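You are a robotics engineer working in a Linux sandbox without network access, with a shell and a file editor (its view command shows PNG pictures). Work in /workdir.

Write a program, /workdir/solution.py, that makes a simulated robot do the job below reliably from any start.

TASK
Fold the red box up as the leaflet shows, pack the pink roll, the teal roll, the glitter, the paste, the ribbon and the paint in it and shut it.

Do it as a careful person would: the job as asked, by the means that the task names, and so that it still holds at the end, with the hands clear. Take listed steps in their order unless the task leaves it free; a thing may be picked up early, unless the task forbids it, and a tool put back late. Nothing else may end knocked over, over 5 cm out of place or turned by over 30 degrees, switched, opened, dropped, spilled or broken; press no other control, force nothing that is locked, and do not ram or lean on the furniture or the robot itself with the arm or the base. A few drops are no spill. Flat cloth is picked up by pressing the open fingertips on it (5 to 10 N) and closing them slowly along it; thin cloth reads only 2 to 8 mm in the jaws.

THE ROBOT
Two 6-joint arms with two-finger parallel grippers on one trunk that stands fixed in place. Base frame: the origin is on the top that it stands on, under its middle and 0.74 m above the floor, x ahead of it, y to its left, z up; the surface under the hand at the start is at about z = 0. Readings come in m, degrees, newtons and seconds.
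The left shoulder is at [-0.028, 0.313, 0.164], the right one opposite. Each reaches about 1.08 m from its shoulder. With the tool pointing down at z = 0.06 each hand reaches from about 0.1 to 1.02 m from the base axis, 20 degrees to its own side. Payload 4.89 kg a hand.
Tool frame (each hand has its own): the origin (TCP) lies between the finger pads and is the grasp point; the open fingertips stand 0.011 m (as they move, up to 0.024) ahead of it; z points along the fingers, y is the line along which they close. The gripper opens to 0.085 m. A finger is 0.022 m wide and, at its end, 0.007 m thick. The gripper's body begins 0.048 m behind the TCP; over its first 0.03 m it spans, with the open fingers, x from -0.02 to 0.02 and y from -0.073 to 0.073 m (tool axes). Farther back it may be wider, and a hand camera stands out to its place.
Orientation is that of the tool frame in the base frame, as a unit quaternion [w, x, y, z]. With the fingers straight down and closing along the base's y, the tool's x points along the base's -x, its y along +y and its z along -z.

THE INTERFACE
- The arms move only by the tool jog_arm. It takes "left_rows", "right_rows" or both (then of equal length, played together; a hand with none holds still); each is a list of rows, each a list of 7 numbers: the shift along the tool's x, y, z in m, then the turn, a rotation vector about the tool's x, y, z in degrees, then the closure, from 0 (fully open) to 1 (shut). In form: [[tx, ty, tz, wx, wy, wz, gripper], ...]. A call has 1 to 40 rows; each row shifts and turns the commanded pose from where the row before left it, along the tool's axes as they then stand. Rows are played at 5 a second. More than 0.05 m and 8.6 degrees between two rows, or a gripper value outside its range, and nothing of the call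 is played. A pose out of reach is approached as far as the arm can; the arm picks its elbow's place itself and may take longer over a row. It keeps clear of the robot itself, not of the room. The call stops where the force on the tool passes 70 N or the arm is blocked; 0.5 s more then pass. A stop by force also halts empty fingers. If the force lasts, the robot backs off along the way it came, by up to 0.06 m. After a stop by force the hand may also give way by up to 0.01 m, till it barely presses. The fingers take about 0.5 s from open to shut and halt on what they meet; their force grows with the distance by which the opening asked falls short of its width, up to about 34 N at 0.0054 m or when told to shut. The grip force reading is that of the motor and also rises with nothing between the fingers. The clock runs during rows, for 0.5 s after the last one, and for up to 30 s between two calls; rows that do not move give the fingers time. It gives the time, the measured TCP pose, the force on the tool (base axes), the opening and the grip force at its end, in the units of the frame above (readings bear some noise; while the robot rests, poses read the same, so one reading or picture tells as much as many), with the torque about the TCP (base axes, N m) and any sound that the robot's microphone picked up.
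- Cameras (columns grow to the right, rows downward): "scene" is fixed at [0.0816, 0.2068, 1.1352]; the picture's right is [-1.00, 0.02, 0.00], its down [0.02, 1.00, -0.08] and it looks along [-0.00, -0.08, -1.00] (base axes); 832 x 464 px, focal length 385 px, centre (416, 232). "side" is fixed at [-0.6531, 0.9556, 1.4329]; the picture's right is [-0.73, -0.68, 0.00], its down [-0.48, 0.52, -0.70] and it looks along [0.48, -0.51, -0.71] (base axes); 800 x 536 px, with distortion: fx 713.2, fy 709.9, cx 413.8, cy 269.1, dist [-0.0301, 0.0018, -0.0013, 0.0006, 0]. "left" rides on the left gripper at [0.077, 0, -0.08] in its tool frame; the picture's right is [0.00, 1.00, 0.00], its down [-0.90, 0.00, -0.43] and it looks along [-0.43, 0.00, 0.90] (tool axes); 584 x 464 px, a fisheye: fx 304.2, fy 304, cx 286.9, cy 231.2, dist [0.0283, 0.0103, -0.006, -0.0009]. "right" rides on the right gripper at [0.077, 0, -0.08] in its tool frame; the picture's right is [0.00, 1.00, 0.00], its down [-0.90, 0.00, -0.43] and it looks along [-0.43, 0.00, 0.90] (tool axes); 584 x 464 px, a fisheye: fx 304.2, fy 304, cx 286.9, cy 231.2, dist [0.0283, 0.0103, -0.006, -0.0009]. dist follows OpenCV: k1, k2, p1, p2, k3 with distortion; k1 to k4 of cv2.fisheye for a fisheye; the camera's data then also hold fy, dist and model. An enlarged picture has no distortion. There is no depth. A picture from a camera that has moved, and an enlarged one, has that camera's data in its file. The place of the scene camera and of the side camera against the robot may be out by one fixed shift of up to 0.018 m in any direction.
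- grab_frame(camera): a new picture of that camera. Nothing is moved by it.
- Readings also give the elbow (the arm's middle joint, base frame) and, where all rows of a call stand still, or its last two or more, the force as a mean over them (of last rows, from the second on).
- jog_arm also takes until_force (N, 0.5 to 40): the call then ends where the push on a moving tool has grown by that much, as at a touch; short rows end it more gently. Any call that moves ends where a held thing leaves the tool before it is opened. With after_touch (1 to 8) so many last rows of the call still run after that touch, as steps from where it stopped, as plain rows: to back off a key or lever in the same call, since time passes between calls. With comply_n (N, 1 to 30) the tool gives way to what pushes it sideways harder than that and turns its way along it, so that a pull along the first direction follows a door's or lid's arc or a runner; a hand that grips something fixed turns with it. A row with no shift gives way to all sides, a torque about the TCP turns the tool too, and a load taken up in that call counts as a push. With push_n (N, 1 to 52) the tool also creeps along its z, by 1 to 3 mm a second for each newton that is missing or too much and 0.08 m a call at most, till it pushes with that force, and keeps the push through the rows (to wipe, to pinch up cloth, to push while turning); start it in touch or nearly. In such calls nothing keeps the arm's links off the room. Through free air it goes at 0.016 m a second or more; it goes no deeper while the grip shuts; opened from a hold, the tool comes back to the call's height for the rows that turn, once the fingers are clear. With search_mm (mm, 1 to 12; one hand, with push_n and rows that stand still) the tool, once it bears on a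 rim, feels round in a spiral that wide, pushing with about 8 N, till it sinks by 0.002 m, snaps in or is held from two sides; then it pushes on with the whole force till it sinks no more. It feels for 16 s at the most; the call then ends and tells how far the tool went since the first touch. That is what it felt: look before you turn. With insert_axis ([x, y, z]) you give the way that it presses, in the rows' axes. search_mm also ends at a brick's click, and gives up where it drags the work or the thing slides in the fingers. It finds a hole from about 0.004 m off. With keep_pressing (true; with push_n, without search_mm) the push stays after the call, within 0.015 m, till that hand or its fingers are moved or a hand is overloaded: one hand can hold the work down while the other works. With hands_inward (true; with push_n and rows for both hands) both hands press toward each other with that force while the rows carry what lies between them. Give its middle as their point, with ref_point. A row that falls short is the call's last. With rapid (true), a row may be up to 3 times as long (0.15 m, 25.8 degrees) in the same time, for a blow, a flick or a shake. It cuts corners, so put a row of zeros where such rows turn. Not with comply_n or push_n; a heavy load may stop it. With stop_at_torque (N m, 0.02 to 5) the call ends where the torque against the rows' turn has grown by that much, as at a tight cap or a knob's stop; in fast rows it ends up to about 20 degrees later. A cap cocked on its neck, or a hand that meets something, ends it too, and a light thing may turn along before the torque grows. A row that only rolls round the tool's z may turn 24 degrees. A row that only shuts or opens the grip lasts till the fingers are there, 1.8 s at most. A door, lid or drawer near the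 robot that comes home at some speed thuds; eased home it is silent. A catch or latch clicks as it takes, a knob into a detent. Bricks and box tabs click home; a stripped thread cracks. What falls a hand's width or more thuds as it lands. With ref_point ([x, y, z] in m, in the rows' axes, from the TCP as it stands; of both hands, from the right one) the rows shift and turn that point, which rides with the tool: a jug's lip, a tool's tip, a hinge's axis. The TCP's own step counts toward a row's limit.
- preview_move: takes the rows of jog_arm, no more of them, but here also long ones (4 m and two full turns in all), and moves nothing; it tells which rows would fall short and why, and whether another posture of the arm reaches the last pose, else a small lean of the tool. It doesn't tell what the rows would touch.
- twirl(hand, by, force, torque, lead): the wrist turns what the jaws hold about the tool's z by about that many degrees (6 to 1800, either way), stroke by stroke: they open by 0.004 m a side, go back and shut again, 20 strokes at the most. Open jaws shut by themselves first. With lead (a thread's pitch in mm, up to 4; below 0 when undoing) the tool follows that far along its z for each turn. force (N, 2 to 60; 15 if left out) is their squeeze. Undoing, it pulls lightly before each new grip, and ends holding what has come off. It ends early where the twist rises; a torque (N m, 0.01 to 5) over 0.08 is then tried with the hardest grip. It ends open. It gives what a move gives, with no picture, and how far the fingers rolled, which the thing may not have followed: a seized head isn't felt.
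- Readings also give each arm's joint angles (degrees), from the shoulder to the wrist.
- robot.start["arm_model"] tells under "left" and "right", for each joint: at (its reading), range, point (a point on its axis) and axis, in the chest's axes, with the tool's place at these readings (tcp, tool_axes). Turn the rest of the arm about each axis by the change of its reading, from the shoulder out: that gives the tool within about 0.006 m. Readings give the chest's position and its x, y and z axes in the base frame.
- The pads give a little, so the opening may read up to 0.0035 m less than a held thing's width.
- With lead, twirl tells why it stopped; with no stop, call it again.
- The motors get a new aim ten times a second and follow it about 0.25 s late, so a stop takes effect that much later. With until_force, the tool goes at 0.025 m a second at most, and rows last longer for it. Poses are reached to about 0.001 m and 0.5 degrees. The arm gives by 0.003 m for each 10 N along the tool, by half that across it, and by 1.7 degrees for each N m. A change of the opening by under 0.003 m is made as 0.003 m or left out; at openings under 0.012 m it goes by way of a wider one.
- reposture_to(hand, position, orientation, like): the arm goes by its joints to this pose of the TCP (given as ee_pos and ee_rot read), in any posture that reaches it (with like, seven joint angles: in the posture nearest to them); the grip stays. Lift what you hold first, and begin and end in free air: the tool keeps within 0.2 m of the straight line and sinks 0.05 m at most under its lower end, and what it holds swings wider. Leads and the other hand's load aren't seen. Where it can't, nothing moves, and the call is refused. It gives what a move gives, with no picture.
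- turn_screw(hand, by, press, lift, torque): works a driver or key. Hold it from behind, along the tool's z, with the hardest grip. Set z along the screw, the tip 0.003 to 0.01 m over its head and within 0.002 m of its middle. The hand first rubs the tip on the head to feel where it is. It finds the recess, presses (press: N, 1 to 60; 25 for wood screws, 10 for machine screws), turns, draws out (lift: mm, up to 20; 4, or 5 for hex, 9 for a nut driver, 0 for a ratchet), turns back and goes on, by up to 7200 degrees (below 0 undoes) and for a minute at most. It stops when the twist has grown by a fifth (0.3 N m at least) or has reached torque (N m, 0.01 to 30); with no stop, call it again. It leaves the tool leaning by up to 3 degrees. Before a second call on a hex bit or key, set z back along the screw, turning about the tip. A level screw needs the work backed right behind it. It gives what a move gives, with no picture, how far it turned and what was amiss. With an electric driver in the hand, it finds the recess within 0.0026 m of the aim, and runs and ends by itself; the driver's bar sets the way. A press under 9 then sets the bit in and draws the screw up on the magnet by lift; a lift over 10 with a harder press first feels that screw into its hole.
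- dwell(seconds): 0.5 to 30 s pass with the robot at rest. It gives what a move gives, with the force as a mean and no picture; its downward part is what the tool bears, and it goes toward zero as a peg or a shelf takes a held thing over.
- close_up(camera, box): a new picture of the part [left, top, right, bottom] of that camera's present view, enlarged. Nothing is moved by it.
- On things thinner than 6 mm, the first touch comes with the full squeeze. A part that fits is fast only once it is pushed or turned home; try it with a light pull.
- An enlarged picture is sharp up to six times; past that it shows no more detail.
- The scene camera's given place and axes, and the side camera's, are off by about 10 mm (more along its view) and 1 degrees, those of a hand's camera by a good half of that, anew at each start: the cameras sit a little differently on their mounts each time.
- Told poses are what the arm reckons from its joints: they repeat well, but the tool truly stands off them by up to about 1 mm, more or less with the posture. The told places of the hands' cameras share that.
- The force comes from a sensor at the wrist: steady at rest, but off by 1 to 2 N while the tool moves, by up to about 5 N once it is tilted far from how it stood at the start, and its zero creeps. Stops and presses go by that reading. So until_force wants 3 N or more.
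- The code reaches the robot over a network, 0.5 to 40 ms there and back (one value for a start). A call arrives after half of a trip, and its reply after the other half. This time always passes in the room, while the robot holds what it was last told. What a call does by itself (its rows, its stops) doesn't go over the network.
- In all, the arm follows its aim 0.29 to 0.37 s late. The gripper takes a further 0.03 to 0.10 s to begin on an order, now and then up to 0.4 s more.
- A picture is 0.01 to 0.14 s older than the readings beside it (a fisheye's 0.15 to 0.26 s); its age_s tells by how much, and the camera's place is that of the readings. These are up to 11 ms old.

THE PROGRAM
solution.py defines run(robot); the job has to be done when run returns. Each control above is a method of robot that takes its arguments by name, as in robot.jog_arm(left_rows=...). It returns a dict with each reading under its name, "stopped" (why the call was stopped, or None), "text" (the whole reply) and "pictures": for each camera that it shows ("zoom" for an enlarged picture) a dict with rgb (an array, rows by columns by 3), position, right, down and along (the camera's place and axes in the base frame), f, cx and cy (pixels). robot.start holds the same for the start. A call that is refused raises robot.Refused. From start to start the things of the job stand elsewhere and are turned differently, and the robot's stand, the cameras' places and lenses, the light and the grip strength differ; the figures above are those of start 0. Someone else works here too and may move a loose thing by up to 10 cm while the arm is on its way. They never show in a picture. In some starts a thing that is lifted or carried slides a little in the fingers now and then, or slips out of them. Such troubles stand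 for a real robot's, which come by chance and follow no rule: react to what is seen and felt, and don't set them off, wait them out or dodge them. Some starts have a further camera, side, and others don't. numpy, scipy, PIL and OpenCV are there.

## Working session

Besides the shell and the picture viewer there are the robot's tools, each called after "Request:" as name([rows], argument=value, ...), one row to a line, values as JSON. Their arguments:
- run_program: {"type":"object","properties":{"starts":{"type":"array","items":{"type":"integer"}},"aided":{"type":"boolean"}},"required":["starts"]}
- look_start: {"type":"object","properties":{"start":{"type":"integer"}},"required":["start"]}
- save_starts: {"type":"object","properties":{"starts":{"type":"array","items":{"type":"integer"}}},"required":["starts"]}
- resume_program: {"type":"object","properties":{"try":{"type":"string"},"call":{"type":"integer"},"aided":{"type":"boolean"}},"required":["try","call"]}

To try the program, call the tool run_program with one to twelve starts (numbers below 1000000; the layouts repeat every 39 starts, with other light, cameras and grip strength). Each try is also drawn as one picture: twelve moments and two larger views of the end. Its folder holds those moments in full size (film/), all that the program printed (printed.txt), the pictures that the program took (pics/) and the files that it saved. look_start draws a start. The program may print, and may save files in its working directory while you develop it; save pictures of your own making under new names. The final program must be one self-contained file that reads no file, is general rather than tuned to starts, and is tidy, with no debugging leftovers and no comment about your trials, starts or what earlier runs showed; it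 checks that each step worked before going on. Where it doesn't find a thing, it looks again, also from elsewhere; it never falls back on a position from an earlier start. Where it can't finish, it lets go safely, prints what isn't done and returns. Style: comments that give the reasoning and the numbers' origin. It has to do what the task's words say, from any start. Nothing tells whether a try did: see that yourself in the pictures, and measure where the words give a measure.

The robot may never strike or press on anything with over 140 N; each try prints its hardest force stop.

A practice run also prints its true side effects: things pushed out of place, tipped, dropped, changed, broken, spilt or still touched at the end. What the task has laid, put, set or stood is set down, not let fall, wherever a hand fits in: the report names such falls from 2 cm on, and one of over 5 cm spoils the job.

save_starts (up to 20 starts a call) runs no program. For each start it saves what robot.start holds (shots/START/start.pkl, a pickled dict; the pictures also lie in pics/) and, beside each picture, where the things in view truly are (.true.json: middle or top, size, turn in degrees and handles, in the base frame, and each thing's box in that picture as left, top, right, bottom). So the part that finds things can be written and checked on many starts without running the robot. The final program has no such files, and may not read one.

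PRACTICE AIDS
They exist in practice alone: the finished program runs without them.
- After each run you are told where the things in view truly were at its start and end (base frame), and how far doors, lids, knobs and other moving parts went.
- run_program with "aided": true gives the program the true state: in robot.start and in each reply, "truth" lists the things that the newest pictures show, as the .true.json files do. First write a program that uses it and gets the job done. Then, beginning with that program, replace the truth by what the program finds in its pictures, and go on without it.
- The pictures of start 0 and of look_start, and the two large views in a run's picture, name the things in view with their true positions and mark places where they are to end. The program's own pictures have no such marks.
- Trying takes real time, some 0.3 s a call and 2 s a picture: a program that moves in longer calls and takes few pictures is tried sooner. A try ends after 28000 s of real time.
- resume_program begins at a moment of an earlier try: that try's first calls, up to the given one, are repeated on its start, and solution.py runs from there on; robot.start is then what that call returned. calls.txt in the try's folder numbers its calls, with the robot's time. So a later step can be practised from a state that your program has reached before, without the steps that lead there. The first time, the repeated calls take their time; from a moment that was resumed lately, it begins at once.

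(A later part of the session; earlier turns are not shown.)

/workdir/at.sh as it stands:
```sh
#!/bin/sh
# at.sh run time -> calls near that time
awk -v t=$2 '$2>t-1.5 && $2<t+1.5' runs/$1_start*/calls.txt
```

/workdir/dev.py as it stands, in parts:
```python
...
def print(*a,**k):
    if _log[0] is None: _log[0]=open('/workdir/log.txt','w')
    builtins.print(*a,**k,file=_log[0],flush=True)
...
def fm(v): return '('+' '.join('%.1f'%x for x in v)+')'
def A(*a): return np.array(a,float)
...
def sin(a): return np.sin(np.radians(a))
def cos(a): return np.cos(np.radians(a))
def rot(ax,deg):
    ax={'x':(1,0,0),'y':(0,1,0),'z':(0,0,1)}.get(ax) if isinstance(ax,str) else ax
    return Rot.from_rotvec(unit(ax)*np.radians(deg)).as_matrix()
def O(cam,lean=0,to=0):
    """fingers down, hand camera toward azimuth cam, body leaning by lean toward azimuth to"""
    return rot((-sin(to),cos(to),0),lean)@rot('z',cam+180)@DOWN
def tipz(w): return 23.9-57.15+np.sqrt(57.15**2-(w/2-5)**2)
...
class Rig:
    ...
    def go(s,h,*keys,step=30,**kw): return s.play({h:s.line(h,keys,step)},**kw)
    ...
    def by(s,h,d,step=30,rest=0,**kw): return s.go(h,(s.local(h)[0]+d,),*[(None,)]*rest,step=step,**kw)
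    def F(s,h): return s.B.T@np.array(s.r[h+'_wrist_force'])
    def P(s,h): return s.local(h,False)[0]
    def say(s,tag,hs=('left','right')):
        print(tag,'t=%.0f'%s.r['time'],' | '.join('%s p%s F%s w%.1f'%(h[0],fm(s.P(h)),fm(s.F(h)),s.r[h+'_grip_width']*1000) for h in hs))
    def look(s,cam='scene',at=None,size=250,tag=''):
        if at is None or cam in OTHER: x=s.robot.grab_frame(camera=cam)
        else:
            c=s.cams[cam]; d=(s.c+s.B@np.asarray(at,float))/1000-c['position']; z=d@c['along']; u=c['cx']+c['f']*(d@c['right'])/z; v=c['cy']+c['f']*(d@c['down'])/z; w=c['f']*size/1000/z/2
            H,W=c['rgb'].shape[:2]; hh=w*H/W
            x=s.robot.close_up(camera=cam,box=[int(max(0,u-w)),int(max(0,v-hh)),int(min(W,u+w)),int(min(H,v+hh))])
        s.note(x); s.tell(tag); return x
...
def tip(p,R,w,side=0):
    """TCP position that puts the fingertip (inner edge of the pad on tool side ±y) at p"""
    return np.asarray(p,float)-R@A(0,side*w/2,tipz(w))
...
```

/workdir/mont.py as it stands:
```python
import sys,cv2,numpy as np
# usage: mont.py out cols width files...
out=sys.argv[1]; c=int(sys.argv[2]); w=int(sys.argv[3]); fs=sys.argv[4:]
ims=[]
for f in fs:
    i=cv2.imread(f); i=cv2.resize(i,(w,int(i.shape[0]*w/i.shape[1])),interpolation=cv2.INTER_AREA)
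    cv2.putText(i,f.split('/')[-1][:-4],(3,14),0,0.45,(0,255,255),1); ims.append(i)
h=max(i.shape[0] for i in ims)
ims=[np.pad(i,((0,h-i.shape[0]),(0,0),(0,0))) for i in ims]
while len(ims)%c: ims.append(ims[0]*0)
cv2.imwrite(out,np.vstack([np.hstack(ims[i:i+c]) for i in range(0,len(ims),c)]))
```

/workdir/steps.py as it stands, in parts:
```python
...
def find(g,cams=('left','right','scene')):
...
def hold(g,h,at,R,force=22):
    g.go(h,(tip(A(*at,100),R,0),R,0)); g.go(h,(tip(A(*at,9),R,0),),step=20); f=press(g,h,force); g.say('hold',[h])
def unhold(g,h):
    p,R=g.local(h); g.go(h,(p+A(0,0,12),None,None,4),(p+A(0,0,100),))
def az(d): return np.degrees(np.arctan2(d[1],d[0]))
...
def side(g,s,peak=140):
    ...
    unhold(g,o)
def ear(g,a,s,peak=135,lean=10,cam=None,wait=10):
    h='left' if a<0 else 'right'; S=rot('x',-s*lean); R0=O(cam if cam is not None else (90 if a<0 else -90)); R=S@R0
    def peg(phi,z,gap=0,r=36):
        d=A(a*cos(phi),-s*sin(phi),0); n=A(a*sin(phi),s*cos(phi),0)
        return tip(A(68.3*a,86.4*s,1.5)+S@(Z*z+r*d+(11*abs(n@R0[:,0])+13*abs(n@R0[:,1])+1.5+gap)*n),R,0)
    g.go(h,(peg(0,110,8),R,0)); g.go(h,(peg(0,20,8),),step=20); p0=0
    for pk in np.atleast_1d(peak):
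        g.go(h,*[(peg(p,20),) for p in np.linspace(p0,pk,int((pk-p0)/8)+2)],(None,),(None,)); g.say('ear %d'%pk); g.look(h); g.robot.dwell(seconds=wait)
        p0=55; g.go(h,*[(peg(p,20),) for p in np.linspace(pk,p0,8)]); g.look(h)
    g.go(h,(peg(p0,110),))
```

Request:
resume_program(try="016_start1", call=19, aided=true)

```text
start 1: the program crashed; ended at 85 s after 27 calls; force stops 0; side effects: kit box is still touched; picture: runs/018_start1/film.png
truly, at the start (base frame, m): red box middle [0.154, 0.068, 0.002], turned -105.0 degrees; roll middle [0.065, -0.15, 0.017], turned -89.0 degrees; red box inside top [0.156, 0.067, 0.003], turned -105.0 degrees; roll middle [0.066, -0.226, 0.017], turned -89.0 degrees; glitter middle [0.137, -0.149, 0.018], turned -89.0 degrees; paste middle [0.138, -0.225, 0.018], turned -89.0 degrees; ribbon middle [0.209, -0.148, 0.017], turned -89.0 degrees; paint middle [0.21, -0.224, 0.017], turned -89.0 degrees; red box lid flap middle [0.422, -0.003, 0.002], turned to 0.0 degrees (shut 90.0, open 0.0); red box lid middle [0.337, 0.019, 0.002], turned to 0.0 degrees (shut 90.0, open 0.0); red box right lid wing middle [0.314, -0.08, 0.002], turned to 0.0 degrees (shut 90.0, open 0.0); red box left lid wing middle [0.366, 0.116, 0.002], turned to 0.0 degrees (shut 90.0, open 0.0); red box back wall middle [0.248, 0.043, 0.002], turned to -0.0 degrees (shut 90.0, open 0.0); red box right back ear middle [0.219, -0.065, 0.002], turned to 0.0 degrees (shut 90.0, open 0.0); red box left back ear middle [0.277, 0.151, 0.002], turned to 0.0 degrees (shut 90.0, open 0.0); board of kit goods middle [0.137, -0.187, 0.004], turned -89.0 degrees
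truly, at the end (base frame, m): red box middle [0.29, 0.058, 0.002], turned -105.0 degrees; roll middle [0.065, -0.15, 0.017], turned -89.0 degrees; red box inside top [0.292, 0.057, 0.003], turned -105.0 degrees; roll middle [0.066, -0.226, 0.017], turned -89.0 degrees; glitter middle [0.137, -0.149, 0.018], turned -89.0 degrees; paste middle [0.138, -0.225, 0.018], turned -89.0 degrees; ribbon middle [0.209, -0.148, 0.017], turned -89.0 degrees; paint middle [0.21, -0.224, 0.017], turned -89.0 degrees; red box back wall middle [0.384, 0.033, 0.002], turned to 0.1 degrees (shut 90.0, open 0.0); red box left side middle [0.319, 0.166, 0.002], turned to 0.2 degrees (shut 90.0, open 0.0); red box left front ear middle [0.224, 0.191, 0.002], turned to 0.0 degrees (shut 90.0, open 0.0); red box right back ear middle [0.361, -0.055, 0.026], turned to -0.7 degrees (shut 90.0, open 0.0); red box right side middle [0.267, -0.031, 0.027], turned to 79.7 degrees (shut 90.0, open 0.0); red box lid middle [0.473, 0.01, 0.002], turned to -0.0 degrees (shut 90.0, open 0.0); red box left back ear middle [0.412, 0.141, 0.002], turned to 0.2 degrees (shut 90.0, open 0.0); red box front wall middle [0.196, 0.082, 0.002], turned to 0.0 degrees (shut 90.0, open 0.0)
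truly, parts that move: red box lid flap turns from 90 (shut) to 0 (open) degrees: 0 at the start, 0 to 0.1 on the way, 0.1 at the end; red box lid turns from 90 (shut) to 0 (open) degrees: 0 at the start, -0.1 to 0 on the way, -0 at the end; red box right lid wing turns from 90 (shut) to 0 (open) degrees: 0 at the start, 0 to 0.1 on the way, 0.1 at the end; red box left lid wing turns from 90 (shut) to 0 (open) degrees: 0 at the start, 0 to 0.2 on the way, 0.2 at the end; red box back wall turns from 90 (shut) to 0 (open) degrees: -0 at the start, -0 to 0.1 on the way, 0.1 at the end; red box right back ear turns from 90 (shut) to 0 (open) degrees: 0 at the start, -0.7 to 0.1 on the way, -0.7 at the end; red box left back ear turns from 90 (shut) to 0 (open) degrees: 0 at the start, 0 to 0.2 on the way, 0.2 at the end; red box left side turns from 90 (shut) to 0 (open) degrees: -0 at the start, -0 to 0.2 on the way, 0.2 at the end
Traceback (most recent call last):
  File "solution.py", line 5, in run
    side(g,-1); find(g); side(g,1); find(g); g.say('MARK sides')
                         ~~~~^^^^^
  File "/workdir/steps.py", line 54, in side
    out=A(0,s,0); pad,r,z0,zt=lift(g,h,out,A(-35*s,86.4*s,0),51.1,12)
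                              ~~~~^^^^^^^^^^^^^^^^^^^^^^^^^^^^^^^^^^^
  File "/workdir/steps.py", line 43, in lift
    f0=g.F(h); g.go(h,(pad(reach+3,-2),),(None,),(None,),step=2); f=(g.F(h)-f0)[2]; zt=g.P(h)[2]-pad(0,0)[2]; print('  table %.1f force %.1f'%(zt,f))
               ~~~~^^^^^^^^^^^^^^^^^^^^^^^^^^^^^^^^^^^^^^^^^^^^^
  File "/workdir/dev.py", line 86, in go
    def go(s,h,*keys,step=30,**kw): return s.play({h:s.line(h,keys,step)},**kw)
                                           ~~~~~~^^^^^^^^^^^^^^^^^^^^^^^^^^^^^^
  File "/workdir/dev.py", line 58, in play
    s.check(paths,n)
    ~~~~~~~^^^^^^^^^
  File "/workdir/dev.py", line 54, in check
    if worst[0]*1000<s.limit: raise Near(worst[1])
                              ^^^^^^^^^^^^^^^^^^^^
dev.Near: left kn/leaf
```

```bash
cd /workdir && cat log.txt
```

```text
  T  box [0.288, 0.057, 0.002] -15.0 tilt 0 
hold t=36 l p(-52.4 23.6 28.5) F(-3.9 2.1 20.8) w0.0
  table 0.9 force 5.5
  edge 49.1 (0.7 -1.7 -0.8) (0.5 -50.2 0.8)
  edge 47.6 (0.5 -7.5 1.0) (0.8 -49.8 0.9)
  edge 46.7 (0.8 -7.2 1.0) (0.9 -49.7 0.8)
  edge 45.8 (1.0 -11.6 4.6) (0.9 -49.2 0.9)
arc t=51 l p(-51.7 24.2 28.5) F(-3.9 5.1 21.9) w0.0 | r p(36.2 -124.8 66.2) F(1.6 -9.0 5.8) w0.0
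  T  box [0.29, 0.058, 0.002] -14.0 tilt 0 Rs=51
over t=55 l p(-50.9 23.7 28.5) F(-1.2 3.1 20.4) w0.0 | r p(36.3 -69.6 53.9) F(-0.2 -1.2 4.0) w0.0
  T  box [0.29, 0.057, 0.002] -15.0 tilt 0 Rs=134 Rb=-1 Rf=-1
  T  box [0.29, 0.057, 0.002] -15.0 tilt 0 Rs=80 Rb=-1 Rf=-1
  T  box [0.29, 0.057, 0.002] -15.0 tilt 0 Rs=80 Rb=-1 Rf=-1
hold t=81 r p(54.3 -20.4 28.8) F(-2.5 -4.3 21.0) w0.0
  near -5 left kn/leaf
  near -7 left kn/leaf
```

```bash
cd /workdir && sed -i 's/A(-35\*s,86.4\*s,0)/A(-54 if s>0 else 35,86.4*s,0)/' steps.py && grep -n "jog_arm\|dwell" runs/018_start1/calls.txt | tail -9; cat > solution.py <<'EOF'
import sys; sys.path.insert(0,'/workdir')
from steps import *
def run(robot):
    g=Rig(robot); find(g); g.limit=-12
    side(g,1); find(g); g.say('MARK sides')
    hold(g,'right',(45,-20),O(0,20,0)); ear(g,-1,1,peak=(130,145,160))
EOF
```

```text
36:36 67.8 s dwell
37:37 71.9 s jog_arm
39:39 73.8 s jog_arm
41:41 76.9 s jog_arm
42:42 78.5 s jog_arm
43:43 80.2 s jog_arm
44:44 81.4 s jog_arm
45:45 83.7 s jog_arm
46:46 85.3 s jog_arm
```

Request:
resume_program(try="018_start1", call=39, aided=true)

```text
start 1: the program ran to its end; ended at 182 s after 45 calls; force stops 0; side effects: kit box is still touched; picture: runs/019_start1/film.png
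truly, at the start (base frame, m): red box middle [0.154, 0.068, 0.002], turned -105.0 degrees; roll middle [0.065, -0.15, 0.017], turned -89.0 degrees; red box inside top [0.156, 0.067, 0.003], turned -105.0 degrees; roll middle [0.066, -0.226, 0.017], turned -89.0 degrees; glitter middle [0.137, -0.149, 0.018], turned -89.0 degrees; paste middle [0.138, -0.225, 0.018], turned -89.0 degrees; ribbon middle [0.209, -0.148, 0.017], turned -89.0 degrees; paint middle [0.21, -0.224, 0.017], turned -89.0 degrees; red box lid flap middle [0.422, -0.003, 0.002], turned to 0.0 degrees (shut 90.0, open 0.0); red box lid middle [0.337, 0.019, 0.002], turned to 0.0 degrees (shut 90.0, open 0.0); red box right lid wing middle [0.314, -0.08, 0.002], turned to 0.0 degrees (shut 90.0, open 0.0); red box left lid wing middle [0.366, 0.116, 0.002], turned to 0.0 degrees (shut 90.0, open 0.0); red box back wall middle [0.248, 0.043, 0.002], turned to -0.0 degrees (shut 90.0, open 0.0); red box right back ear middle [0.219, -0.065, 0.002], turned to 0.0 degrees (shut 90.0, open 0.0); red box left back ear middle [0.277, 0.151, 0.002], turned to 0.0 degrees (shut 90.0, open 0.0); board of kit goods middle [0.137, -0.187, 0.004], turned -89.0 degrees
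truly, at the end (base frame, m): red box middle [0.292, 0.056, 0.001], turned -103.0 degrees; roll middle [0.065, -0.15, 0.017], turned -89.0 degrees; red box inside top [0.293, 0.056, 0.003], turned -103.0 degrees; roll middle [0.066, -0.226, 0.017], turned -89.0 degrees; glitter middle [0.137, -0.149, 0.018], turned -89.0 degrees; paste middle [0.138, -0.225, 0.018], turned -89.0 degrees; ribbon middle [0.209, -0.148, 0.017], turned -89.0 degrees; paint middle [0.21, -0.224, 0.017], turned -89.0 degrees; red box back wall middle [0.386, 0.034, 0.002], turned to 0.1 degrees (shut 90.0, open 0.0); red box right back ear middle [0.365, -0.055, 0.026], turned to -0.6 degrees (shut 90.0, open 0.0); red box right side middle [0.271, -0.033, 0.027], turned to 79.6 degrees (shut 90.0, open 0.0); red box left front ear middle [0.24, 0.136, 0.035], turned to 90.4 degrees (shut 90.0, open 0.0); red box left back ear middle [0.407, 0.127, 0.026], turned to -0.7 degrees (shut 90.0, open 0.0); red box left side middle [0.313, 0.148, 0.026], turned to 72.1 degrees (shut 90.0, open 0.0); red box lid middle [0.476, 0.014, 0.002], turned to -0.1 degrees (shut 90.0, open 0.0); red box front wall middle [0.197, 0.078, 0.002], turned to -0.0 degrees (shut 90.0, open 0.0)
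truly, parts that move: red box lid flap turns from 90 (shut) to 0 (open) degrees: 0 at the start, 0 to 0.1 on the way, 0.1 at the end; red box lid turns from 90 (shut) to 0 (open) degrees: 0 at the start, -0.1 to 0 on the way, -0.1 at the end; red box right lid wing turns from 90 (shut) to 0 (open) degrees: 0 at the start, 0 to 0.1 on the way, 0.1 at the end; red box left lid wing turns from 90 (shut) to 0 (open) degrees: 0 at the start, 0 to 0.2 on the way, 0.2 at the end; red box back wall turns from 90 (shut) to 0 (open) degrees: -0 at the start, -0 to 0.2 on the way, 0.1 at the end; red box right back ear turns from 90 (shut) to 0 (open) degrees: 0 at the start, -0.7 to 0.1 on the way, -0.6 at the end; red box left back ear turns from 90 (shut) to 0 (open) degrees: 0 at the start, -0.8 to 0.2 on the way, -0.7 at the end; red box front wall turns from 90 (shut) to 0 (open) degrees: 0 at the start, 0 to 0 on the way, -0 at the end
```

```bash
cd /workdir && cat log.txt
```

```text
  T  box [0.29, 0.057, 0.002] -15.0 tilt 0 Rs=80 Rb=-1 Rf=-1
hold t=82 r p(54.2 -19.9 29.1) F(-2.6 -4.1 20.8) w0.0
  table 0.0 force 6.8
  edge 49.1 (-1.0 6.6 3.5) (0.1 50.4 0.2)
  edge 48.0 (-0.7 7.4 3.3) (0.1 50.2 0.2)
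  edge 47.1 (-1.9 9.1 4.1) (-0.4 50.0 0.1)
  edge 46.5 (-2.5 8.7 4.1) (-0.4 49.9 0.1)
  edge 45.9 (-2.3 9.6 4.2) (-0.6 49.4 0.1)
  edge 45.4 (-4.7 10.6 5.0) (-0.9 48.2 0.2)
arc t=98 l p(-54.2 123.6 64.5) F(-1.5 7.8 5.1) w0.0 | r p(55.8 -20.8 28.8) F(3.2 -6.8 19.7) w0.0
  T  box [0.291, 0.055, 0.001] -13.0 tilt 0 Rs=80 Rb=-1 Ls=54
over t=103 l p(-54.1 69.2 51.6) F(-0.3 1.9 4.3) w0.0 | r p(55.8 -20.6 28.8) F(3.0 -6.1 19.7) w0.0
  T  box [0.291, 0.055, 0.001] -13.0 tilt 0 Rs=80 Rb=-1 Ls=134
  T  box [0.291, 0.055, 0.001] -13.0 tilt 0 Rs=80 Rb=-1 Lf=-1 Ls=80 Lb=-1
  T  box [0.29, 0.055, 0.002] -13.0 tilt 0 Rs=80 Rb=-1 Lf=-1 Ls=80 Lb=-1
MARK sides t=121 l p(-50.6 125.8 133.7) F(0.2 0.1 0.5) w0.0 | r p(51.9 -19.8 121.5) F(1.8 -0.1 0.0) w0.0
hold t=127 r p(54.0 -20.0 28.9) F(-2.2 -5.0 21.2) w0.0
  near 3 left elbow
  near 6 left elbow
ear 130 t=134 l p(-60.0 55.6 51.2) F(-0.2 -0.0 0.9) w0.0 | r p(54.3 -19.9 28.8) F(-1.2 -4.2 20.8) w0.0
  T  box [0.291, 0.056, 0.001] -13.0 tilt 0 Rs=80 Rb=-1 Lf=125 Ls=81
  T  box [0.291, 0.056, 0.001] -13.0 tilt 0 Rs=80 Rb=-1 Lf=74 Ls=76
ear 145 t=151 l p(-49.0 59.6 50.0) F(0.2 -0.2 0.8) w0.0 | r p(54.7 -19.6 28.9) F(-0.5 -3.1 20.4) w0.0
  T  box [0.291, 0.056, 0.001] -13.0 tilt 0 Rs=80 Rb=-1 Lf=137 Ls=76 Lb=-1
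  T  box [0.291, 0.056, 0.001] -13.0 tilt 0 Rs=80 Rb=-1 Lf=81 Ls=74
ear 160 t=168 l p(-39.6 67.4 49.0) F(0.4 -0.6 0.6) w0.0 | r p(54.9 -19.3 29.2) F(0.1 -2.5 20.3) w0.0
  T  box [0.291, 0.056, 0.001] -13.0 tilt 0 Rs=80 Rb=-1 Lf=152 Ls=72 Lb=-1
  T  box [0.292, 0.056, 0.001] -13.0 tilt 0 Rs=80 Rb=-1 Lf=90 Ls=72
```

```bash
cd /workdir
./at.sh 019 121; cat >> steps.py <<'EOF'
def ears(g):
    for a,s in((-1,1),(-1,-1),(1,-1),(1,1)):
        if a<0: 
            if s>0: hold(g,'right',(45,0),O(0,20,0))
        elif s<0:
            unhold(g,'right'); g.go('left',(A(-60,0,130),)); find(g); hold(g,'left',(-25,0),O(150,20,170))
        ear(g,a,s,peak=148,cam={(-1,1):90,(-1,-1):90,(1,-1):-90,(1,1):-90}[a,s],wait=8); g.say('MARK ear')
    unhold(g,'left')
def peg(g,h,out,hinge,reach,inward,depth):
    R=O(az(out)+180*inward,1.5,az(out)+180)
    pad=lambda r,z: hinge+out*r+Z*z-R@A(11 if inward else -11,0,tipz(0))
    g.go(h,(pad(reach+3,110),R,0)); g.go(h,(pad(reach+3,4),),step=20)
    f0=g.F(h); g.go(h,(pad(reach+3,-2),),(None,),(None,),step=2); f=(g.F(h)-f0)[2]; zt=g.P(h)[2]-pad(0,0)[2]; print('  table %.1f force %.1f'%(zt,f))
    z0=zt-0.8; r=reach-depth
    g.go(h,(pad(reach+3,z0),),(pad(r,z0),),(None,),(None,),step=1.5); print('  edge %.1f'%r,fm(g.F(h)-f0),fm(g.P(h)-pad(0,0)))
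    return pad,r,z0,zt
def front_up(g):
    h='left'; hold(g,'right',(45,-20),O(0,20,0))
    pad,r,z0,zt=peg(g,h,A(-1,0,0),A(-71.5,-10,0),105.5,True,2.5); g.look(h)
    ch=lambda a: r*cos(0.9*max(0,a-14))
    g.go(h,*[(pad(ch(a)*cos(a),z0+ch(a)*sin(a)),) for a in (2,5,9,14,18,22,26,31,36)]); g.say('arc'); g.look(h)
    g.go(h,(pad(50,68),),(pad(0,80),),step=6); g.say('up'); g.look(h); g.robot.dwell(seconds=5)
    g.go(h,(pad(80,75),),step=10); g.look(h); g.say('MARK front up')
def roll(g):
    h='left'; R=O(90); w=55
    inner=lambda u,z,w: A(u-w/2,0,z+tipz(w))      # pad-side tip corner of the inner finger
    g.go(h,(inner(-145,90,w)+A(20,0,0)*0,R,w)) if False else None
    g.go(h,(A(-165,0,135),),(A(-150,0,150),R,0))
    g.go(h,(inner(-150,72,0),R,0),)
    path=[(-100,72),(-76,74),(-62,74),(-48,68),(-38,58),(-33,52)]
    g.go(h,*[(inner(u,z,0),) for u,z in path],step=6); g.say('over'); g.look(h); g.look('side',(-60,0,40),200)
    g.go(h,*[(inner(-33,52,w),None,w) for w in(8,16,24,32,40,48,55)],(None,)); g.say('opened'); g.look(h)
    g.go(h,(inner(-33,38,55),),step=4); g.go(h,(inner(-33,38,48),None,48),(inner(-33,38,41),None,41)); g.say('caught'); g.look(h)
    g.go(h,(inner(-33,22,41),),step=4); g.say('down'); g.look(h); g.look('side',(-60,0,40),200)
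    for w in(33,26,19,13):
        g.go(h,(inner(-74+w,20,w),None,w),(None,)); g.say('close'); g.look(h)
    g.go(h,(inner(-74+10,20,10),None,0),(None,),(None,)); g.say('shut'); g.look(h)
    g.go(h,(None,None,30),(None,),(None,)); g.look(h); g.by(h,A(0,0,100)); g.look(h); g.say('MARK rolled')
EOF
cat > solution.py <<'EOF'
import sys; sys.path.insert(0,'/workdir')
from steps import *
def run(robot):
    g=Rig(robot); find(g); g.limit=-12
    ears(g); g.go('right',(A(90,-30,130),)); find(g); front_up(g)
EOF
```

```text
61 121.2 s jog_arm
62 121.2 s grab_frame
63 122.1 s jog_arm
```

Request:
resume_program(try="019_start1", call=61, aided=true)

```text
start 1: the program crashed; ended at 200 s after 36 calls; force stops 0; side effects: kit box is still touched; picture: runs/020_start1/film.png
truly, at the start (base frame, m): red box middle [0.154, 0.068, 0.002], turned -105.0 degrees; roll middle [0.065, -0.15, 0.017], turned -89.0 degrees; red box inside top [0.156, 0.067, 0.003], turned -105.0 degrees; roll middle [0.066, -0.226, 0.017], turned -89.0 degrees; glitter middle [0.137, -0.149, 0.018], turned -89.0 degrees; paste middle [0.138, -0.225, 0.018], turned -89.0 degrees; ribbon middle [0.209, -0.148, 0.017], turned -89.0 degrees; paint middle [0.21, -0.224, 0.017], turned -89.0 degrees; red box lid flap middle [0.422, -0.003, 0.002], turned to 0.0 degrees (shut 90.0, open 0.0); red box lid middle [0.337, 0.019, 0.002], turned to 0.0 degrees (shut 90.0, open 0.0); red box right lid wing middle [0.314, -0.08, 0.002], turned to 0.0 degrees (shut 90.0, open 0.0); red box left lid wing middle [0.366, 0.116, 0.002], turned to 0.0 degrees (shut 90.0, open 0.0); red box back wall middle [0.248, 0.043, 0.002], turned to -0.0 degrees (shut 90.0, open 0.0); red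 box right back ear middle [0.219, -0.065, 0.002], turned to 0.0 degrees (shut 90.0, open 0.0); red box left back ear middle [0.277, 0.151, 0.002], turned to 0.0 degrees (shut 90.0, open 0.0); board of kit goods middle [0.137, -0.187, 0.004], turned -89.0 degrees
truly, at the end (base frame, m): red box middle [0.291, 0.055, 0.002], turned -103.0 degrees; roll middle [0.065, -0.15, 0.017], turned -89.0 degrees; red box inside top [0.293, 0.055, 0.003], turned -103.0 degrees; roll middle [0.066, -0.226, 0.017], turned -89.0 degrees; glitter middle [0.137, -0.149, 0.018], turned -89.0 degrees; paste middle [0.138, -0.225, 0.018], turned -89.0 degrees; ribbon middle [0.209, -0.148, 0.017], turned -89.0 degrees; paint middle [0.21, -0.224, 0.017], turned -89.0 degrees; red box front wall middle [0.196, 0.077, 0.002], turned to 0.0 degrees (shut 90.0, open 0.0); red box left front ear middle [0.236, 0.135, 0.034], turned to 82.6 degrees (shut 90.0, open 0.0); red box right front ear middle [0.207, 0.008, 0.034], turned to 83.8 degrees (shut 90.0, open 0.0); red box wall top middle [0.168, 0.084, 0.002], turned to -0.0 degrees (shut 90.0, open 0.0); red box left side middle [0.312, 0.147, 0.026], turned to 74.4 degrees (shut 90.0, open 0.0); red box right side middle [0.27, -0.035, 0.026], turned to 74.7 degrees (shut 90.0, open 0.0); red box right back ear middle [0.346, -0.025, 0.034], turned to 83.5 degrees (shut 90.0, open 0.0); red box inner wall middle [0.141, 0.09, 0.002], turned to -0.0 degrees (shut 90.0, open 0.0)
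truly, parts that move: red box lid flap turns from 90 (shut) to 0 (open) degrees: 0 at the start, 0 to 0 on the way, 0 at the end; red box lid turns from 90 (shut) to 0 (open) degrees: 0 at the start, -0.1 to 0 on the way, -0.1 at the end; red box right lid wing turns from 90 (shut) to 0 (open) degrees: 0 at the start, 0 to 0.1 on the way, 0.1 at the end; red box left lid wing turns from 90 (shut) to 0 (open) degrees: 0 at the start, 0 to 0 on the way, 0 at the end; red box back wall turns from 90 (shut) to 0 (open) degrees: -0 at the start, -0 to 0.2 on the way, 0 at the end; red box right back ear turns from 90 (shut) to 0 (open) degrees: 0 at the start, -0.7 to 141.2 on the way, 83.5 at the end; red box left back ear turns from 90 (shut) to 0 (open) degrees: 0 at the start, -0.8 to 0.2 on the way, -0.7 at the end; red box right side turns from 90 (shut) to 0 (open) degrees: 79.7 at the start, 74.5 to 79.7 on the way, 74.7 at the end
Traceback (most recent call last):
  File "solution.py", line 5, in run
    ears(g); g.go('right',(A(90,-30,130),)); find(g); front_up(g)
    ~~~~^^^
  File "/workdir/steps.py", line 78, in ears
    ear(g,a,s,peak=148,cam={(-1,1):90,(-1,-1):90,(1,-1):-90,(1,1):-90}[a,s],wait=8); g.say('MARK ear')
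    ~~~^^^^^^^^^^^^^^^^^^^^^^^^^^^^^^^^^^^^^^^^^^^^^^^^^^^^^^^^^^^^^^^^^^^^^^^^^^^^
  File "/workdir/steps.py", line 67, in ear
    g.go(h,(peg(0,110,8),R,0)); g.go(h,(peg(0,20,8),),step=20); p0=0
    ~~~~^^^^^^^^^^^^^^^^^^^^^^
  File "/workdir/dev.py", line 86, in go
    def go(s,h,*keys,step=30,**kw): return s.play({h:s.line(h,keys,step)},**kw)
                                           ~~~~~~^^^^^^^^^^^^^^^^^^^^^^^^^^^^^^
  File "/workdir/dev.py", line 58, in play
    s.check(paths,n)
    ~~~~~~~^^^^^^^^^
  File "/workdir/dev.py", line 54, in check
    if worst[0]*1000<s.limit: raise Near(worst[1])
                              ^^^^^^^^^^^^^^^^^^^^
dev.Near: right w3/leaf
```

```bash
cd /workdir && cat log.txt
```

```text
  T  box [0.29, 0.055, 0.002] -13.0 tilt 0 Lf=-1 Ls=80 Rb=-1 Rs=80 Lb=-1
hold t=127 r p(53.6 0.1 28.9) F(-2.0 -4.7 20.9) w0.0
  near 3 left elbow
  near 6 left elbow
ear 148 t=135 l p(-47.4 60.1 50.4) F(0.1 0.3 0.7) w0.0 | r p(53.9 0.4 28.9) F(-1.3 -3.6 20.5) w0.0
  T  box [0.291, 0.056, 0.001] -13.0 tilt 0 Lf=140 Ls=77 Rb=-1 Rs=80 Lb=-1
  T  box [0.291, 0.056, 0.001] -13.0 tilt 0 Lf=83 Rb=-1 Rs=80 Lb=-1
MARK ear t=147 l p(-104.0 90.9 136.1) F(0.2 0.3 0.0) w0.0 | r p(54.1 0.5 28.9) F(-0.1 -3.3 20.4) w0.0
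ear 148 t=156 l p(-47.1 -60.0 50.0) F(-1.0 0.6 0.9) w0.0 | r p(54.2 0.7 28.9) F(-0.1 -2.5 20.1) w0.0
  T  box [0.291, 0.056, 0.001] -13.0 tilt 0 Ls=74 Rb=-1 Rs=78 Lb=-1 Rf=142
  T  box [0.291, 0.056, 0.001] -13.0 tilt 0 Rb=-1 Rs=74 Lb=-1 Rf=84
MARK ear t=168 l p(-103.9 -91.1 136.0) F(-0.2 -0.0 0.3) w0.0 | r p(54.3 0.8 28.9) F(0.3 -2.4 20.0) w0.0
  T  box [0.291, 0.056, 0.002] -13.0 tilt 0 Lf=83 Rb=-1 Rs=74 Lb=-1 Rf=84
hold t=178 l p(-32.2 1.0 28.3) F(-3.8 2.5 22.3) w0.0
ear 148 t=188 l p(-32.1 0.9 28.3) F(-3.5 2.6 22.2) w0.0 | r p(47.9 -60.2 51.6) F(1.3 -0.1 0.4) w0.0
  T  box [0.291, 0.056, 0.002] -13.0 tilt 0 Lf=83 Ls=74 Rb=141 Rs=77 Rf=84
  T  box [0.291, 0.055, 0.002] -13.0 tilt 0 Lf=83 Ls=74 Rb=84 Rs=75 Rf=84
MARK ear t=200 l p(-31.8 0.8 28.3) F(-2.6 2.3 21.7) w0.0 | r p(104.7 -91.2 137.2) F(0.1 0.0 -0.1) w0.0
  near -27 right w3/leaf
```

```bash
cd /workdir && python - <<'EOF'
s=open('/workdir/steps.py').read()
a=s.index('def ear(g'); b=s.index('def ears(g')
s=s[:a]+'''def ear(g,a,s,peak=145,wait=8):
    h='left' if a<0 else 'right'; S=rot('x',-s*13); R=O(90 if a<0 else -90)
    def peg(phi,z,gap=0,r=36):
        d=S@A(a*cos(phi),-s*sin(phi),0); n=S@A(a*sin(phi),s*cos(phi),0)
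        return tip(A(68.3*a,86.4*s,1.5)+S@Z*z+r*d+(11*abs(n@R[:,0])+13*abs(n@R[:,1])+1.5+gap+max(0,-30*n[2]))*n,R,0)
    g.go(h,(peg(0,20,7)+Z*85,R,0)); g.go(h,(peg(0,20,7),),step=20)
    g.go(h,*[(peg(p,20),) for p in np.linspace(0,peak,19)],(None,)); g.say('ear %d'%peak); g.look(h); g.robot.dwell(seconds=wait)
    g.go(h,*[(peg(p,20),) for p in np.linspace(peak,60,8)],(peg(60,20)+Z*85,)); g.look(h)
'''+s[b:]
s=s.replace("ear(g,a,s,peak=148,cam={(-1,1):90,(-1,-1):90,(1,-1):-90,(1,1):-90}[a,s],wait=8)","ear(g,a,s)")
open('/workdir/steps.py','w').write(s)
EOF
tail -2 runs/020_start1/calls.txt
cat > solution.py <<'EOF'
import sys; sys.path.insert(0,'/workdir')
from steps import *
def run(robot):
    g=Rig(robot); find(g); g.limit=-12
    g.cmd['left']=(g.cmd['left'][0]-A(0,0,6),g.cmd['left'][1])
    ear(g,1,1); unhold(g,'left'); g.go('right',(A(90,-30,130),)); g.say('MARK ears'); find(g); front_up(g)
EOF
```

```text
96 199.2 s grab_frame
97 200.5 s jog_arm
```

```bash
cd /workdir && sed -i 's|(p+A(0,0,100),))$|(p+A(0,0,100),)); g.sync(h)|' steps.py && grep -n "def unhold" -A1 steps.py
```

```text
35:def unhold(g,h):
36-    p,R=g.local(h); g.go(h,(p+A(0,0,12),None,None,4),(p+A(0,0,100),)); g.sync(h)
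```

Request:
resume_program(try="020_start1", call=97, aided=true)

```text
start 1: the program ran to its end; ended at 256 s after 27 calls; force stops 0; side effects: kit box is still touched; picture: runs/021_start1/film.png
truly, at the start (base frame, m): red box middle [0.154, 0.068, 0.002], turned -105.0 degrees; roll middle [0.065, -0.15, 0.017], turned -89.0 degrees; red box inside top [0.156, 0.067, 0.003], turned -105.0 degrees; roll middle [0.066, -0.226, 0.017], turned -89.0 degrees; glitter middle [0.137, -0.149, 0.018], turned -89.0 degrees; paste middle [0.138, -0.225, 0.018], turned -89.0 degrees; ribbon middle [0.209, -0.148, 0.017], turned -89.0 degrees; paint middle [0.21, -0.224, 0.017], turned -89.0 degrees; red box lid flap middle [0.422, -0.003, 0.002], turned to 0.0 degrees (shut 90.0, open 0.0); red box lid middle [0.337, 0.019, 0.002], turned to 0.0 degrees (shut 90.0, open 0.0); red box right lid wing middle [0.314, -0.08, 0.002], turned to 0.0 degrees (shut 90.0, open 0.0); red box left lid wing middle [0.366, 0.116, 0.002], turned to 0.0 degrees (shut 90.0, open 0.0); red box back wall middle [0.248, 0.043, 0.002], turned to -0.0 degrees (shut 90.0, open 0.0); red box right back ear middle [0.219, -0.065, 0.002], turned to 0.0 degrees (shut 90.0, open 0.0); red box left back ear middle [0.277, 0.151, 0.002], turned to 0.0 degrees (shut 90.0, open 0.0); board of kit goods middle [0.137, -0.187, 0.004], turned -89.0 degrees
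truly, at the end (base frame, m): red box middle [0.294, 0.056, 0.002], turned -103.0 degrees; roll middle [0.065, -0.15, 0.017], turned -89.0 degrees; red box inside top [0.296, 0.056, 0.003], turned -103.0 degrees; roll middle [0.066, -0.226, 0.017], turned -89.0 degrees; glitter middle [0.137, -0.149, 0.018], turned -89.0 degrees; paste middle [0.138, -0.225, 0.018], turned -89.0 degrees; ribbon middle [0.209, -0.148, 0.017], turned -89.0 degrees; paint middle [0.21, -0.224, 0.017], turned -89.0 degrees; red box right back ear middle [0.353, -0.026, 0.033], turned to 75.3 degrees (shut 90.0, open 0.0); red box back wall middle [0.389, 0.034, 0.002], turned to 0.2 degrees (shut 90.0, open 0.0); red box left back ear middle [0.379, 0.104, 0.033], turned to 81.2 degrees (shut 90.0, open 0.0); red box right side middle [0.273, -0.035, 0.026], turned to 74.8 degrees (shut 90.0, open 0.0); red box inner wall middle [0.144, 0.09, 0.009], turned to -1.6 degrees (shut 90.0, open 0.0); red box wall top middle [0.171, 0.084, 0.002], turned to 15.1 degrees (shut 90.0, open 0.0); red box front wall middle [0.199, 0.078, 0.002], turned to -0.0 degrees (shut 90.0, open 0.0); red box right front ear middle [0.21, 0.009, 0.034], turned to 83.7 degrees (shut 90.0, open 0.0)
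truly, parts that move: red box lid flap turns from 90 (shut) to 0 (open) degrees: 0 at the start, 0 to 0 on the way, 0 at the end; red box lid turns from 90 (shut) to 0 (open) degrees: 0 at the start, -0.1 to 0 on the way, -0 at the end; red box right lid wing turns from 90 (shut) to 0 (open) degrees: 0 at the start, 0 to 0.1 on the way, 0.1 at the end; red box left lid wing turns from 90 (shut) to 0 (open) degrees: 0 at the start, 0 to 0.2 on the way, 0.2 at the end; red box back wall turns from 90 (shut) to 0 (open) degrees: -0 at the start, -0 to 0.2 on the way, 0.2 at the end; red box right back ear turns from 90 (shut) to 0 (open) degrees: 0 at the start, -0.7 to 141.2 on the way, 75.3 at the end; red box left back ear turns from 90 (shut) to 0 (open) degrees: 0 at the start, -0.8 to 137.6 on the way, 81.2 at the end; red box left front ear turns from 90 (shut) to 0 (open) degrees: -0.8 at the start, -0.8 to 140.1 on the way, 82.5 at the end
```

```bash
cd /workdir && cat log.txt
```

```text
  T  box [0.291, 0.055, 0.002] -13.0 tilt 0 Lf=83 Rf=84 Ls=74 Rs=75 Rb=84
ear 145 t=209 l p(-32.2 1.1 28.4) F(-2.6 1.9 21.9) w0.0 | r p(49.6 56.8 52.6) F(0.5 -0.5 0.5) w0.0
  T  box [0.291, 0.055, 0.002] -13.0 tilt 0 Lf=83 Rf=84 Ls=79 Rs=75 Lb=138
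  T  box [0.291, 0.055, 0.002] -13.0 tilt 0 Lf=83 Rf=84 Ls=76 Rs=75 Rb=83 Lb=81
MARK ears t=224 l p(-32.3 1.1 120.6) F(-0.5 0.2 -0.9) w0.0 | r p(90.3 -29.9 129.5) F(0.2 -0.1 -0.1) w0.0
  T  box [0.291, 0.056, 0.002] -13.0 tilt 0 Lf=83 Rf=84 Ls=76 Rs=75 Rb=83 Lb=81
hold t=231 r p(53.6 -20.0 28.9) F(-2.3 -4.1 21.4) w0.0
  near 4 left kn/post
  near 4 left kn/post
  table 0.1 force 10.3
  near 5 left kn/post
  edge 103.0 (-12.4 -0.3 9.2) (-105.4 -1.0 0.3)
  T  box [0.293, 0.056, 0.001] -13.0 tilt 0 Ls=76 Rs=75 Rb=75 Lb=81
  near 7 left kn/post
arc t=244 l p(-160.6 -10.6 79.8) F(-5.1 2.1 2.3) w0.0 | r p(55.6 -19.2 29.0) F(4.6 -1.9 18.9) w0.0
  T  box [0.294, 0.056, 0.001] -13.0 tilt 0 F=9 Rf=84 T=34 Rs=75 Rb=75 I=15 Lb=81
up t=248 l p(-80.2 -10.7 103.3) F(-0.4 0.0 0.4) w0.0 | r p(55.6 -19.1 29.0) F(4.5 -2.1 19.3) w0.0
  T  box [0.294, 0.056, 0.002] -13.0 tilt 0 Lf=82 Rf=84 T=15 Rs=75 Rb=75 Lb=81
  T  box [0.294, 0.056, 0.002] -13.0 tilt 0 Rf=84 T=15 Rs=75 Rb=75 I=-2 Lb=81
MARK front up t=256 l p(-161.1 -10.9 99.1) F(0.4 -0.4 0.3) w0.0 | r p(55.5 -19.0 29.0) F(4.4 -1.8 19.0) w0.0
```

```bash
cd /workdir
./at.sh 021 224; python - <<'EOF'
s=open('/workdir/steps.py').read()
s=s.replace("z0=zt-0.8; r=reach-depth","z0=-2+(f-3)/3.2; r=reach-depth")
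s=s.replace("h='left'; hold(g,'right',(45,-20),O(0,20,0))\n    pad","h='left'; hold(g,'right',(20,0),O(0,20,0))\n    pad")
a=s.index("    ch=lambda a:"); b=s.index("def roll(g)")
s=s[:a]+'''    ch=lambda a: r-np.interp(a,[0,12,30,56],[0,0.3,3.5,5])
    g.go(h,*[(pad(ch(a)*cos(a),z0+ch(a)*sin(a)),) for a in np.r_[2,5:58:4]]); g.say('arc'); g.look(h)
    g.go(h,(pad(40,78),),(pad(20,76),),(pad(0,76),),step=6); g.say('up'); g.look(h); g.robot.dwell(seconds=5)
    g.go(h,(pad(75,70),),step=10); g.look(h); g.say('MARK front up')
'''+s[b:]
open('/workdir/steps.py','w').write(s)
EOF
cat > solution.py <<'EOF'
import sys; sys.path.insert(0,'/workdir')
from steps import *
def run(robot):
    g=Rig(robot); find(g); g.limit=-12
    front_up(g); roll(g)
EOF
```

```text
107 223.7 s jog_arm
108 223.8 s grab_frame
```

Request:
resume_program(try="021_start1", call=107, aided=true)

```text
start 1: the program ran to its end; ended at 282 s after 44 calls; force stops 0; side effects: kit box is still touched; picture: runs/022_start1/film.png
truly, at the start (base frame, m): red box middle [0.154, 0.068, 0.002], turned -105.0 degrees; roll middle [0.065, -0.15, 0.017], turned -89.0 degrees; red box inside top [0.156, 0.067, 0.003], turned -105.0 degrees; roll middle [0.066, -0.226, 0.017], turned -89.0 degrees; glitter middle [0.137, -0.149, 0.018], turned -89.0 degrees; paste middle [0.138, -0.225, 0.018], turned -89.0 degrees; ribbon middle [0.209, -0.148, 0.017], turned -89.0 degrees; paint middle [0.21, -0.224, 0.017], turned -89.0 degrees; red box lid flap middle [0.422, -0.003, 0.002], turned to 0.0 degrees (shut 90.0, open 0.0); red box lid middle [0.337, 0.019, 0.002], turned to 0.0 degrees (shut 90.0, open 0.0); red box right lid wing middle [0.314, -0.08, 0.002], turned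 to 0.0 degrees (shut 90.0, open 0.0); red box left lid wing middle [0.366, 0.116, 0.002], turned to 0.0 degrees (shut 90.0, open 0.0); red box back wall middle [0.248, 0.043, 0.002], turned to -0.0 degrees (shut 90.0, open 0.0); red box right back ear middle [0.219, -0.065, 0.002], turned to 0.0 degrees (shut 90.0, open 0.0); red box left back ear middle [0.277, 0.151, 0.002], turned to 0.0 degrees (shut 90.0, open 0.0); board of kit goods middle [0.137, -0.187, 0.004], turned -89.0 degrees
truly, at the end (base frame, m): red box middle [0.294, 0.056, 0.001], turned -103.0 degrees; roll middle [0.065, -0.15, 0.017], turned -89.0 degrees; red box inside top [0.295, 0.055, 0.003], turned -103.0 degrees; roll middle [0.066, -0.226, 0.017], turned -89.0 degrees; glitter middle [0.137, -0.149, 0.018], turned -89.0 degrees; paste middle [0.138, -0.225, 0.018], turned -89.0 degrees; ribbon middle [0.209, -0.148, 0.017], turned -89.0 degrees; paint middle [0.21, -0.224, 0.017], turned -89.0 degrees; red box back wall middle [0.389, 0.034, 0.002], turned to 0.1 degrees (shut 90.0, open 0.0); red box right back ear middle [0.349, -0.024, 0.034], turned to 83.4 degrees (shut 90.0, open 0.0); red box left back ear middle [0.379, 0.104, 0.033], turned to 81.2 degrees (shut 90.0, open 0.0); red box right side middle [0.273, -0.035, 0.026], turned to 74.7 degrees (shut 90.0, open 0.0); red box left side middle [0.314, 0.146, 0.026], turned to 75.6 degrees (shut 90.0, open 0.0); red box right front ear middle [0.21, 0.008, 0.034], turned to 83.7 degrees (shut 90.0, open 0.0); red box left front ear middle [0.238, 0.135, 0.033], turned to 82.5 degrees (shut 90.0, open 0.0); red box front wall middle [0.199, 0.078, 0.002], turned to 0.0 degrees (shut 90.0, open 0.0)
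truly, parts that move: red box lid flap turns from 90 (shut) to 0 (open) degrees: 0 at the start, 0 to 0 on the way, 0 at the end; red box lid turns from 90 (shut) to 0 (open) degrees: 0 at the start, 0 to 0 on the way, 0 at the end; red box right lid wing turns from 90 (shut) to 0 (open) degrees: 0 at the start, 0 to 0 on the way, 0 at the end; red box left lid wing turns from 90 (shut) to 0 (open) degrees: 0 at the start, 0 to 0.2 on the way, 0.2 at the end; red box back wall turns from 90 (shut) to 0 (open) degrees: -0 at the start, -0 to 0.2 on the way, 0.1 at the end; red box right back ear turns from 90 (shut) to 0 (open) degrees: 0 at the start, 0 to 83.5 on the way, 83.4 at the end; red box left back ear turns from 90 (shut) to 0 (open) degrees: 0 at the start, -0.7 to 137.6 on the way, 81.2 at the end; red box front wall turns from 90 (shut) to 0 (open) degrees: 0 at the start, 0 to 0 on the way, 0 at the end
```

```bash
cd /workdir && cat log.txt
```

```text
  T  box [0.291, 0.056, 0.002] -13.0 tilt 0 Rb=83 Lf=83 Rf=84 Ls=76 Lb=81 Rs=75
hold t=231 r p(28.1 0.1 28.9) F(-2.1 -4.7 20.6) w0.0
  near 4 left kn/post
  near 4 left kn/post
  table 0.0 force 8.4
  near 5 left kn/post
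  edge 103.0 (-11.4 0.0 6.3) (-105.0 -0.7 0.2)
  T  box [0.293, 0.056, 0.001] -13.0 tilt 0 Rb=83 Ls=76 Lb=81 Rs=75
  near 7 left kn/post
arc t=245 l p(-134.2 -10.9 105.0) F(-0.0 0.2 0.7) w0.0 | r p(30.2 0.7 29.0) F(3.5 -0.7 20.7) w0.0
  T  box [0.294, 0.056, 0.001] -13.0 tilt 0 Rb=83 Rf=84 Ls=76 Lb=81 Rs=75 I=-1 T=7
up t=248 l p(-81.1 -10.4 98.8) F(-0.1 0.2 0.3) w0.0 | r p(30.2 0.7 29.0) F(3.5 -0.9 20.8) w0.0
  T  box [0.294, 0.056, 0.001] -13.0 tilt 0 Rb=83 Lf=83 Rf=84 Ls=76 Lb=81 Rs=75
  T  box [0.294, 0.056, 0.001] -13.0 tilt 0 Rb=83 Ls=76 Lb=81 Rs=75 I=-1 T=7
MARK front up t=256 l p(-156.4 -10.2 92.5) F(0.4 0.5 0.4) w0.0 | r p(30.1 0.7 29.0) F(3.3 -0.8 20.9) w0.0
  near -4 kn/body
over t=266 l p(-33.1 -0.8 82.5) F(-13.2 -0.5 18.9) w0.0 | r p(31.3 0.2 28.9) F(9.9 0.3 19.8) w0.0
  T  box [0.294, 0.056, 0.001] -13.0 tilt 0 Rb=83 Lf=82 Rf=84 Ls=76 Lb=81 Rs=75
  T  box [0.294, 0.056, 0.001] -13.0 tilt 0 Rb=83 Lf=82 Rf=84 Ls=76 Lb=81 Rs=75
  near -0 kn/body
opened t=269 l p(-59.7 -0.4 70.3) F(0.5 0.4 0.5) w55.7 | r p(30.1 0.5 29.1) F(2.5 -0.2 20.9) w0.0
  T  box [0.294, 0.056, 0.001] -13.0 tilt 0 Rb=83 Lf=82 Rf=84 Lb=81 Rs=75 T=7
caught t=272 l p(-54.1 0.1 58.3) F(-4.3 -0.6 -0.8) w41.3 | r p(30.5 0.6 29.1) F(4.4 0.5 20.1) w0.0
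  T  box [0.294, 0.056, 0.002] -13.0 tilt 0 Rb=83 Lf=82 Rf=84 Lb=81 Rs=75 T=7
  near 6 kn/body
down t=273 l p(-52.3 -0.1 42.9) F(0.1 0.2 0.7) w41.3 | r p(30.2 0.5 29.1) F(2.6 0.3 20.5) w0.0
  T  box [0.294, 0.056, 0.001] -13.0 tilt 0 Rb=83 Lf=82 Rf=84 Lb=81 Rs=75 T=7
  T  box [0.294, 0.056, 0.001] -13.0 tilt 0 Rb=83 Lf=82 Rf=84 Lb=81 Rs=75 T=7
close t=274 l p(-56.8 -0.2 42.3) F(0.8 0.1 0.8) w33.3 | r p(30.2 0.5 29.1) F(2.3 0.2 20.7) w0.0
  T  box [0.294, 0.056, 0.001] -13.0 tilt 0 Rb=83 Lf=82 Rf=84 Lb=81 Rs=75 T=7
close t=275 l p(-60.1 -0.0 42.0) F(0.4 0.4 0.5) w25.9 | r p(30.2 0.5 29.1) F(2.4 0.3 20.7) w0.0
  T  box [0.294, 0.056, 0.001] -13.0 tilt 0 Rb=83 Lf=82 Rf=84 Lb=81 Rs=75 T=7
close t=276 l p(-63.4 0.3 43.1) F(0.9 0.1 0.5) w19.2 | r p(30.2 0.5 29.1) F(2.7 -0.0 20.6) w0.0
  T  box [0.294, 0.056, 0.002] -13.0 tilt 0 Rb=83 Lf=82 Rf=84 Lb=81 Rs=75 T=7
close t=277 l p(-66.8 0.1 43.3) F(0.1 0.4 0.3) w13.1 | r p(30.2 0.5 29.1) F(2.6 -0.1 20.6) w0.0
  T  box [0.294, 0.056, 0.002] -13.0 tilt 0 Rb=83 Lf=82 Rf=84 Lb=81 I=-1 T=7
shut t=279 l p(-67.8 -0.1 43.5) F(0.1 -0.1 0.7) w0.0 | r p(30.1 0.5 29.1) F(2.5 0.3 20.6) w0.0
  T  box [0.294, 0.056, 0.002] -13.0 tilt 0 Rb=83 Lf=82 Rf=84 Lb=81 I=-1 T=7
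  T  box [0.294, 0.056, 0.002] -13.0 tilt 0 Rb=83 Lf=82 Rf=84 Lb=81 I=-1 T=7
  T  box [0.294, 0.056, 0.001] -13.0 tilt 0 Rb=83 Lf=82 Rf=84 Ls=76 Lb=81 Rs=75
MARK rolled t=282 l p(-67.7 -0.5 143.0) F(-0.2 -0.0 -0.5) w30.1 | r p(30.1 0.5 29.1) F(2.7 -0.1 20.7) w0.0
```

```bash
cd /workdir && ls runs/022_start1/pics/*.png | head -30 | xargs -n1 basename | tr '\n' ' '; P=runs/022_start1/pics; python mont.py /tmp/a.png 2 584 $(ls $P/*left.png | head -3) $(ls $P/*zoom.png | head -1)
```

```text
141_left.png 151_left.png 154_left.png 156_left.png 159_left.png 164_left.png 165_zoom.png 167_left.png 170_left.png 172_left.png 173_zoom.png 176_left.png 178_left.png 180_left.png 182_left.png 184_left.png 186_left.png 188_left.png 
```

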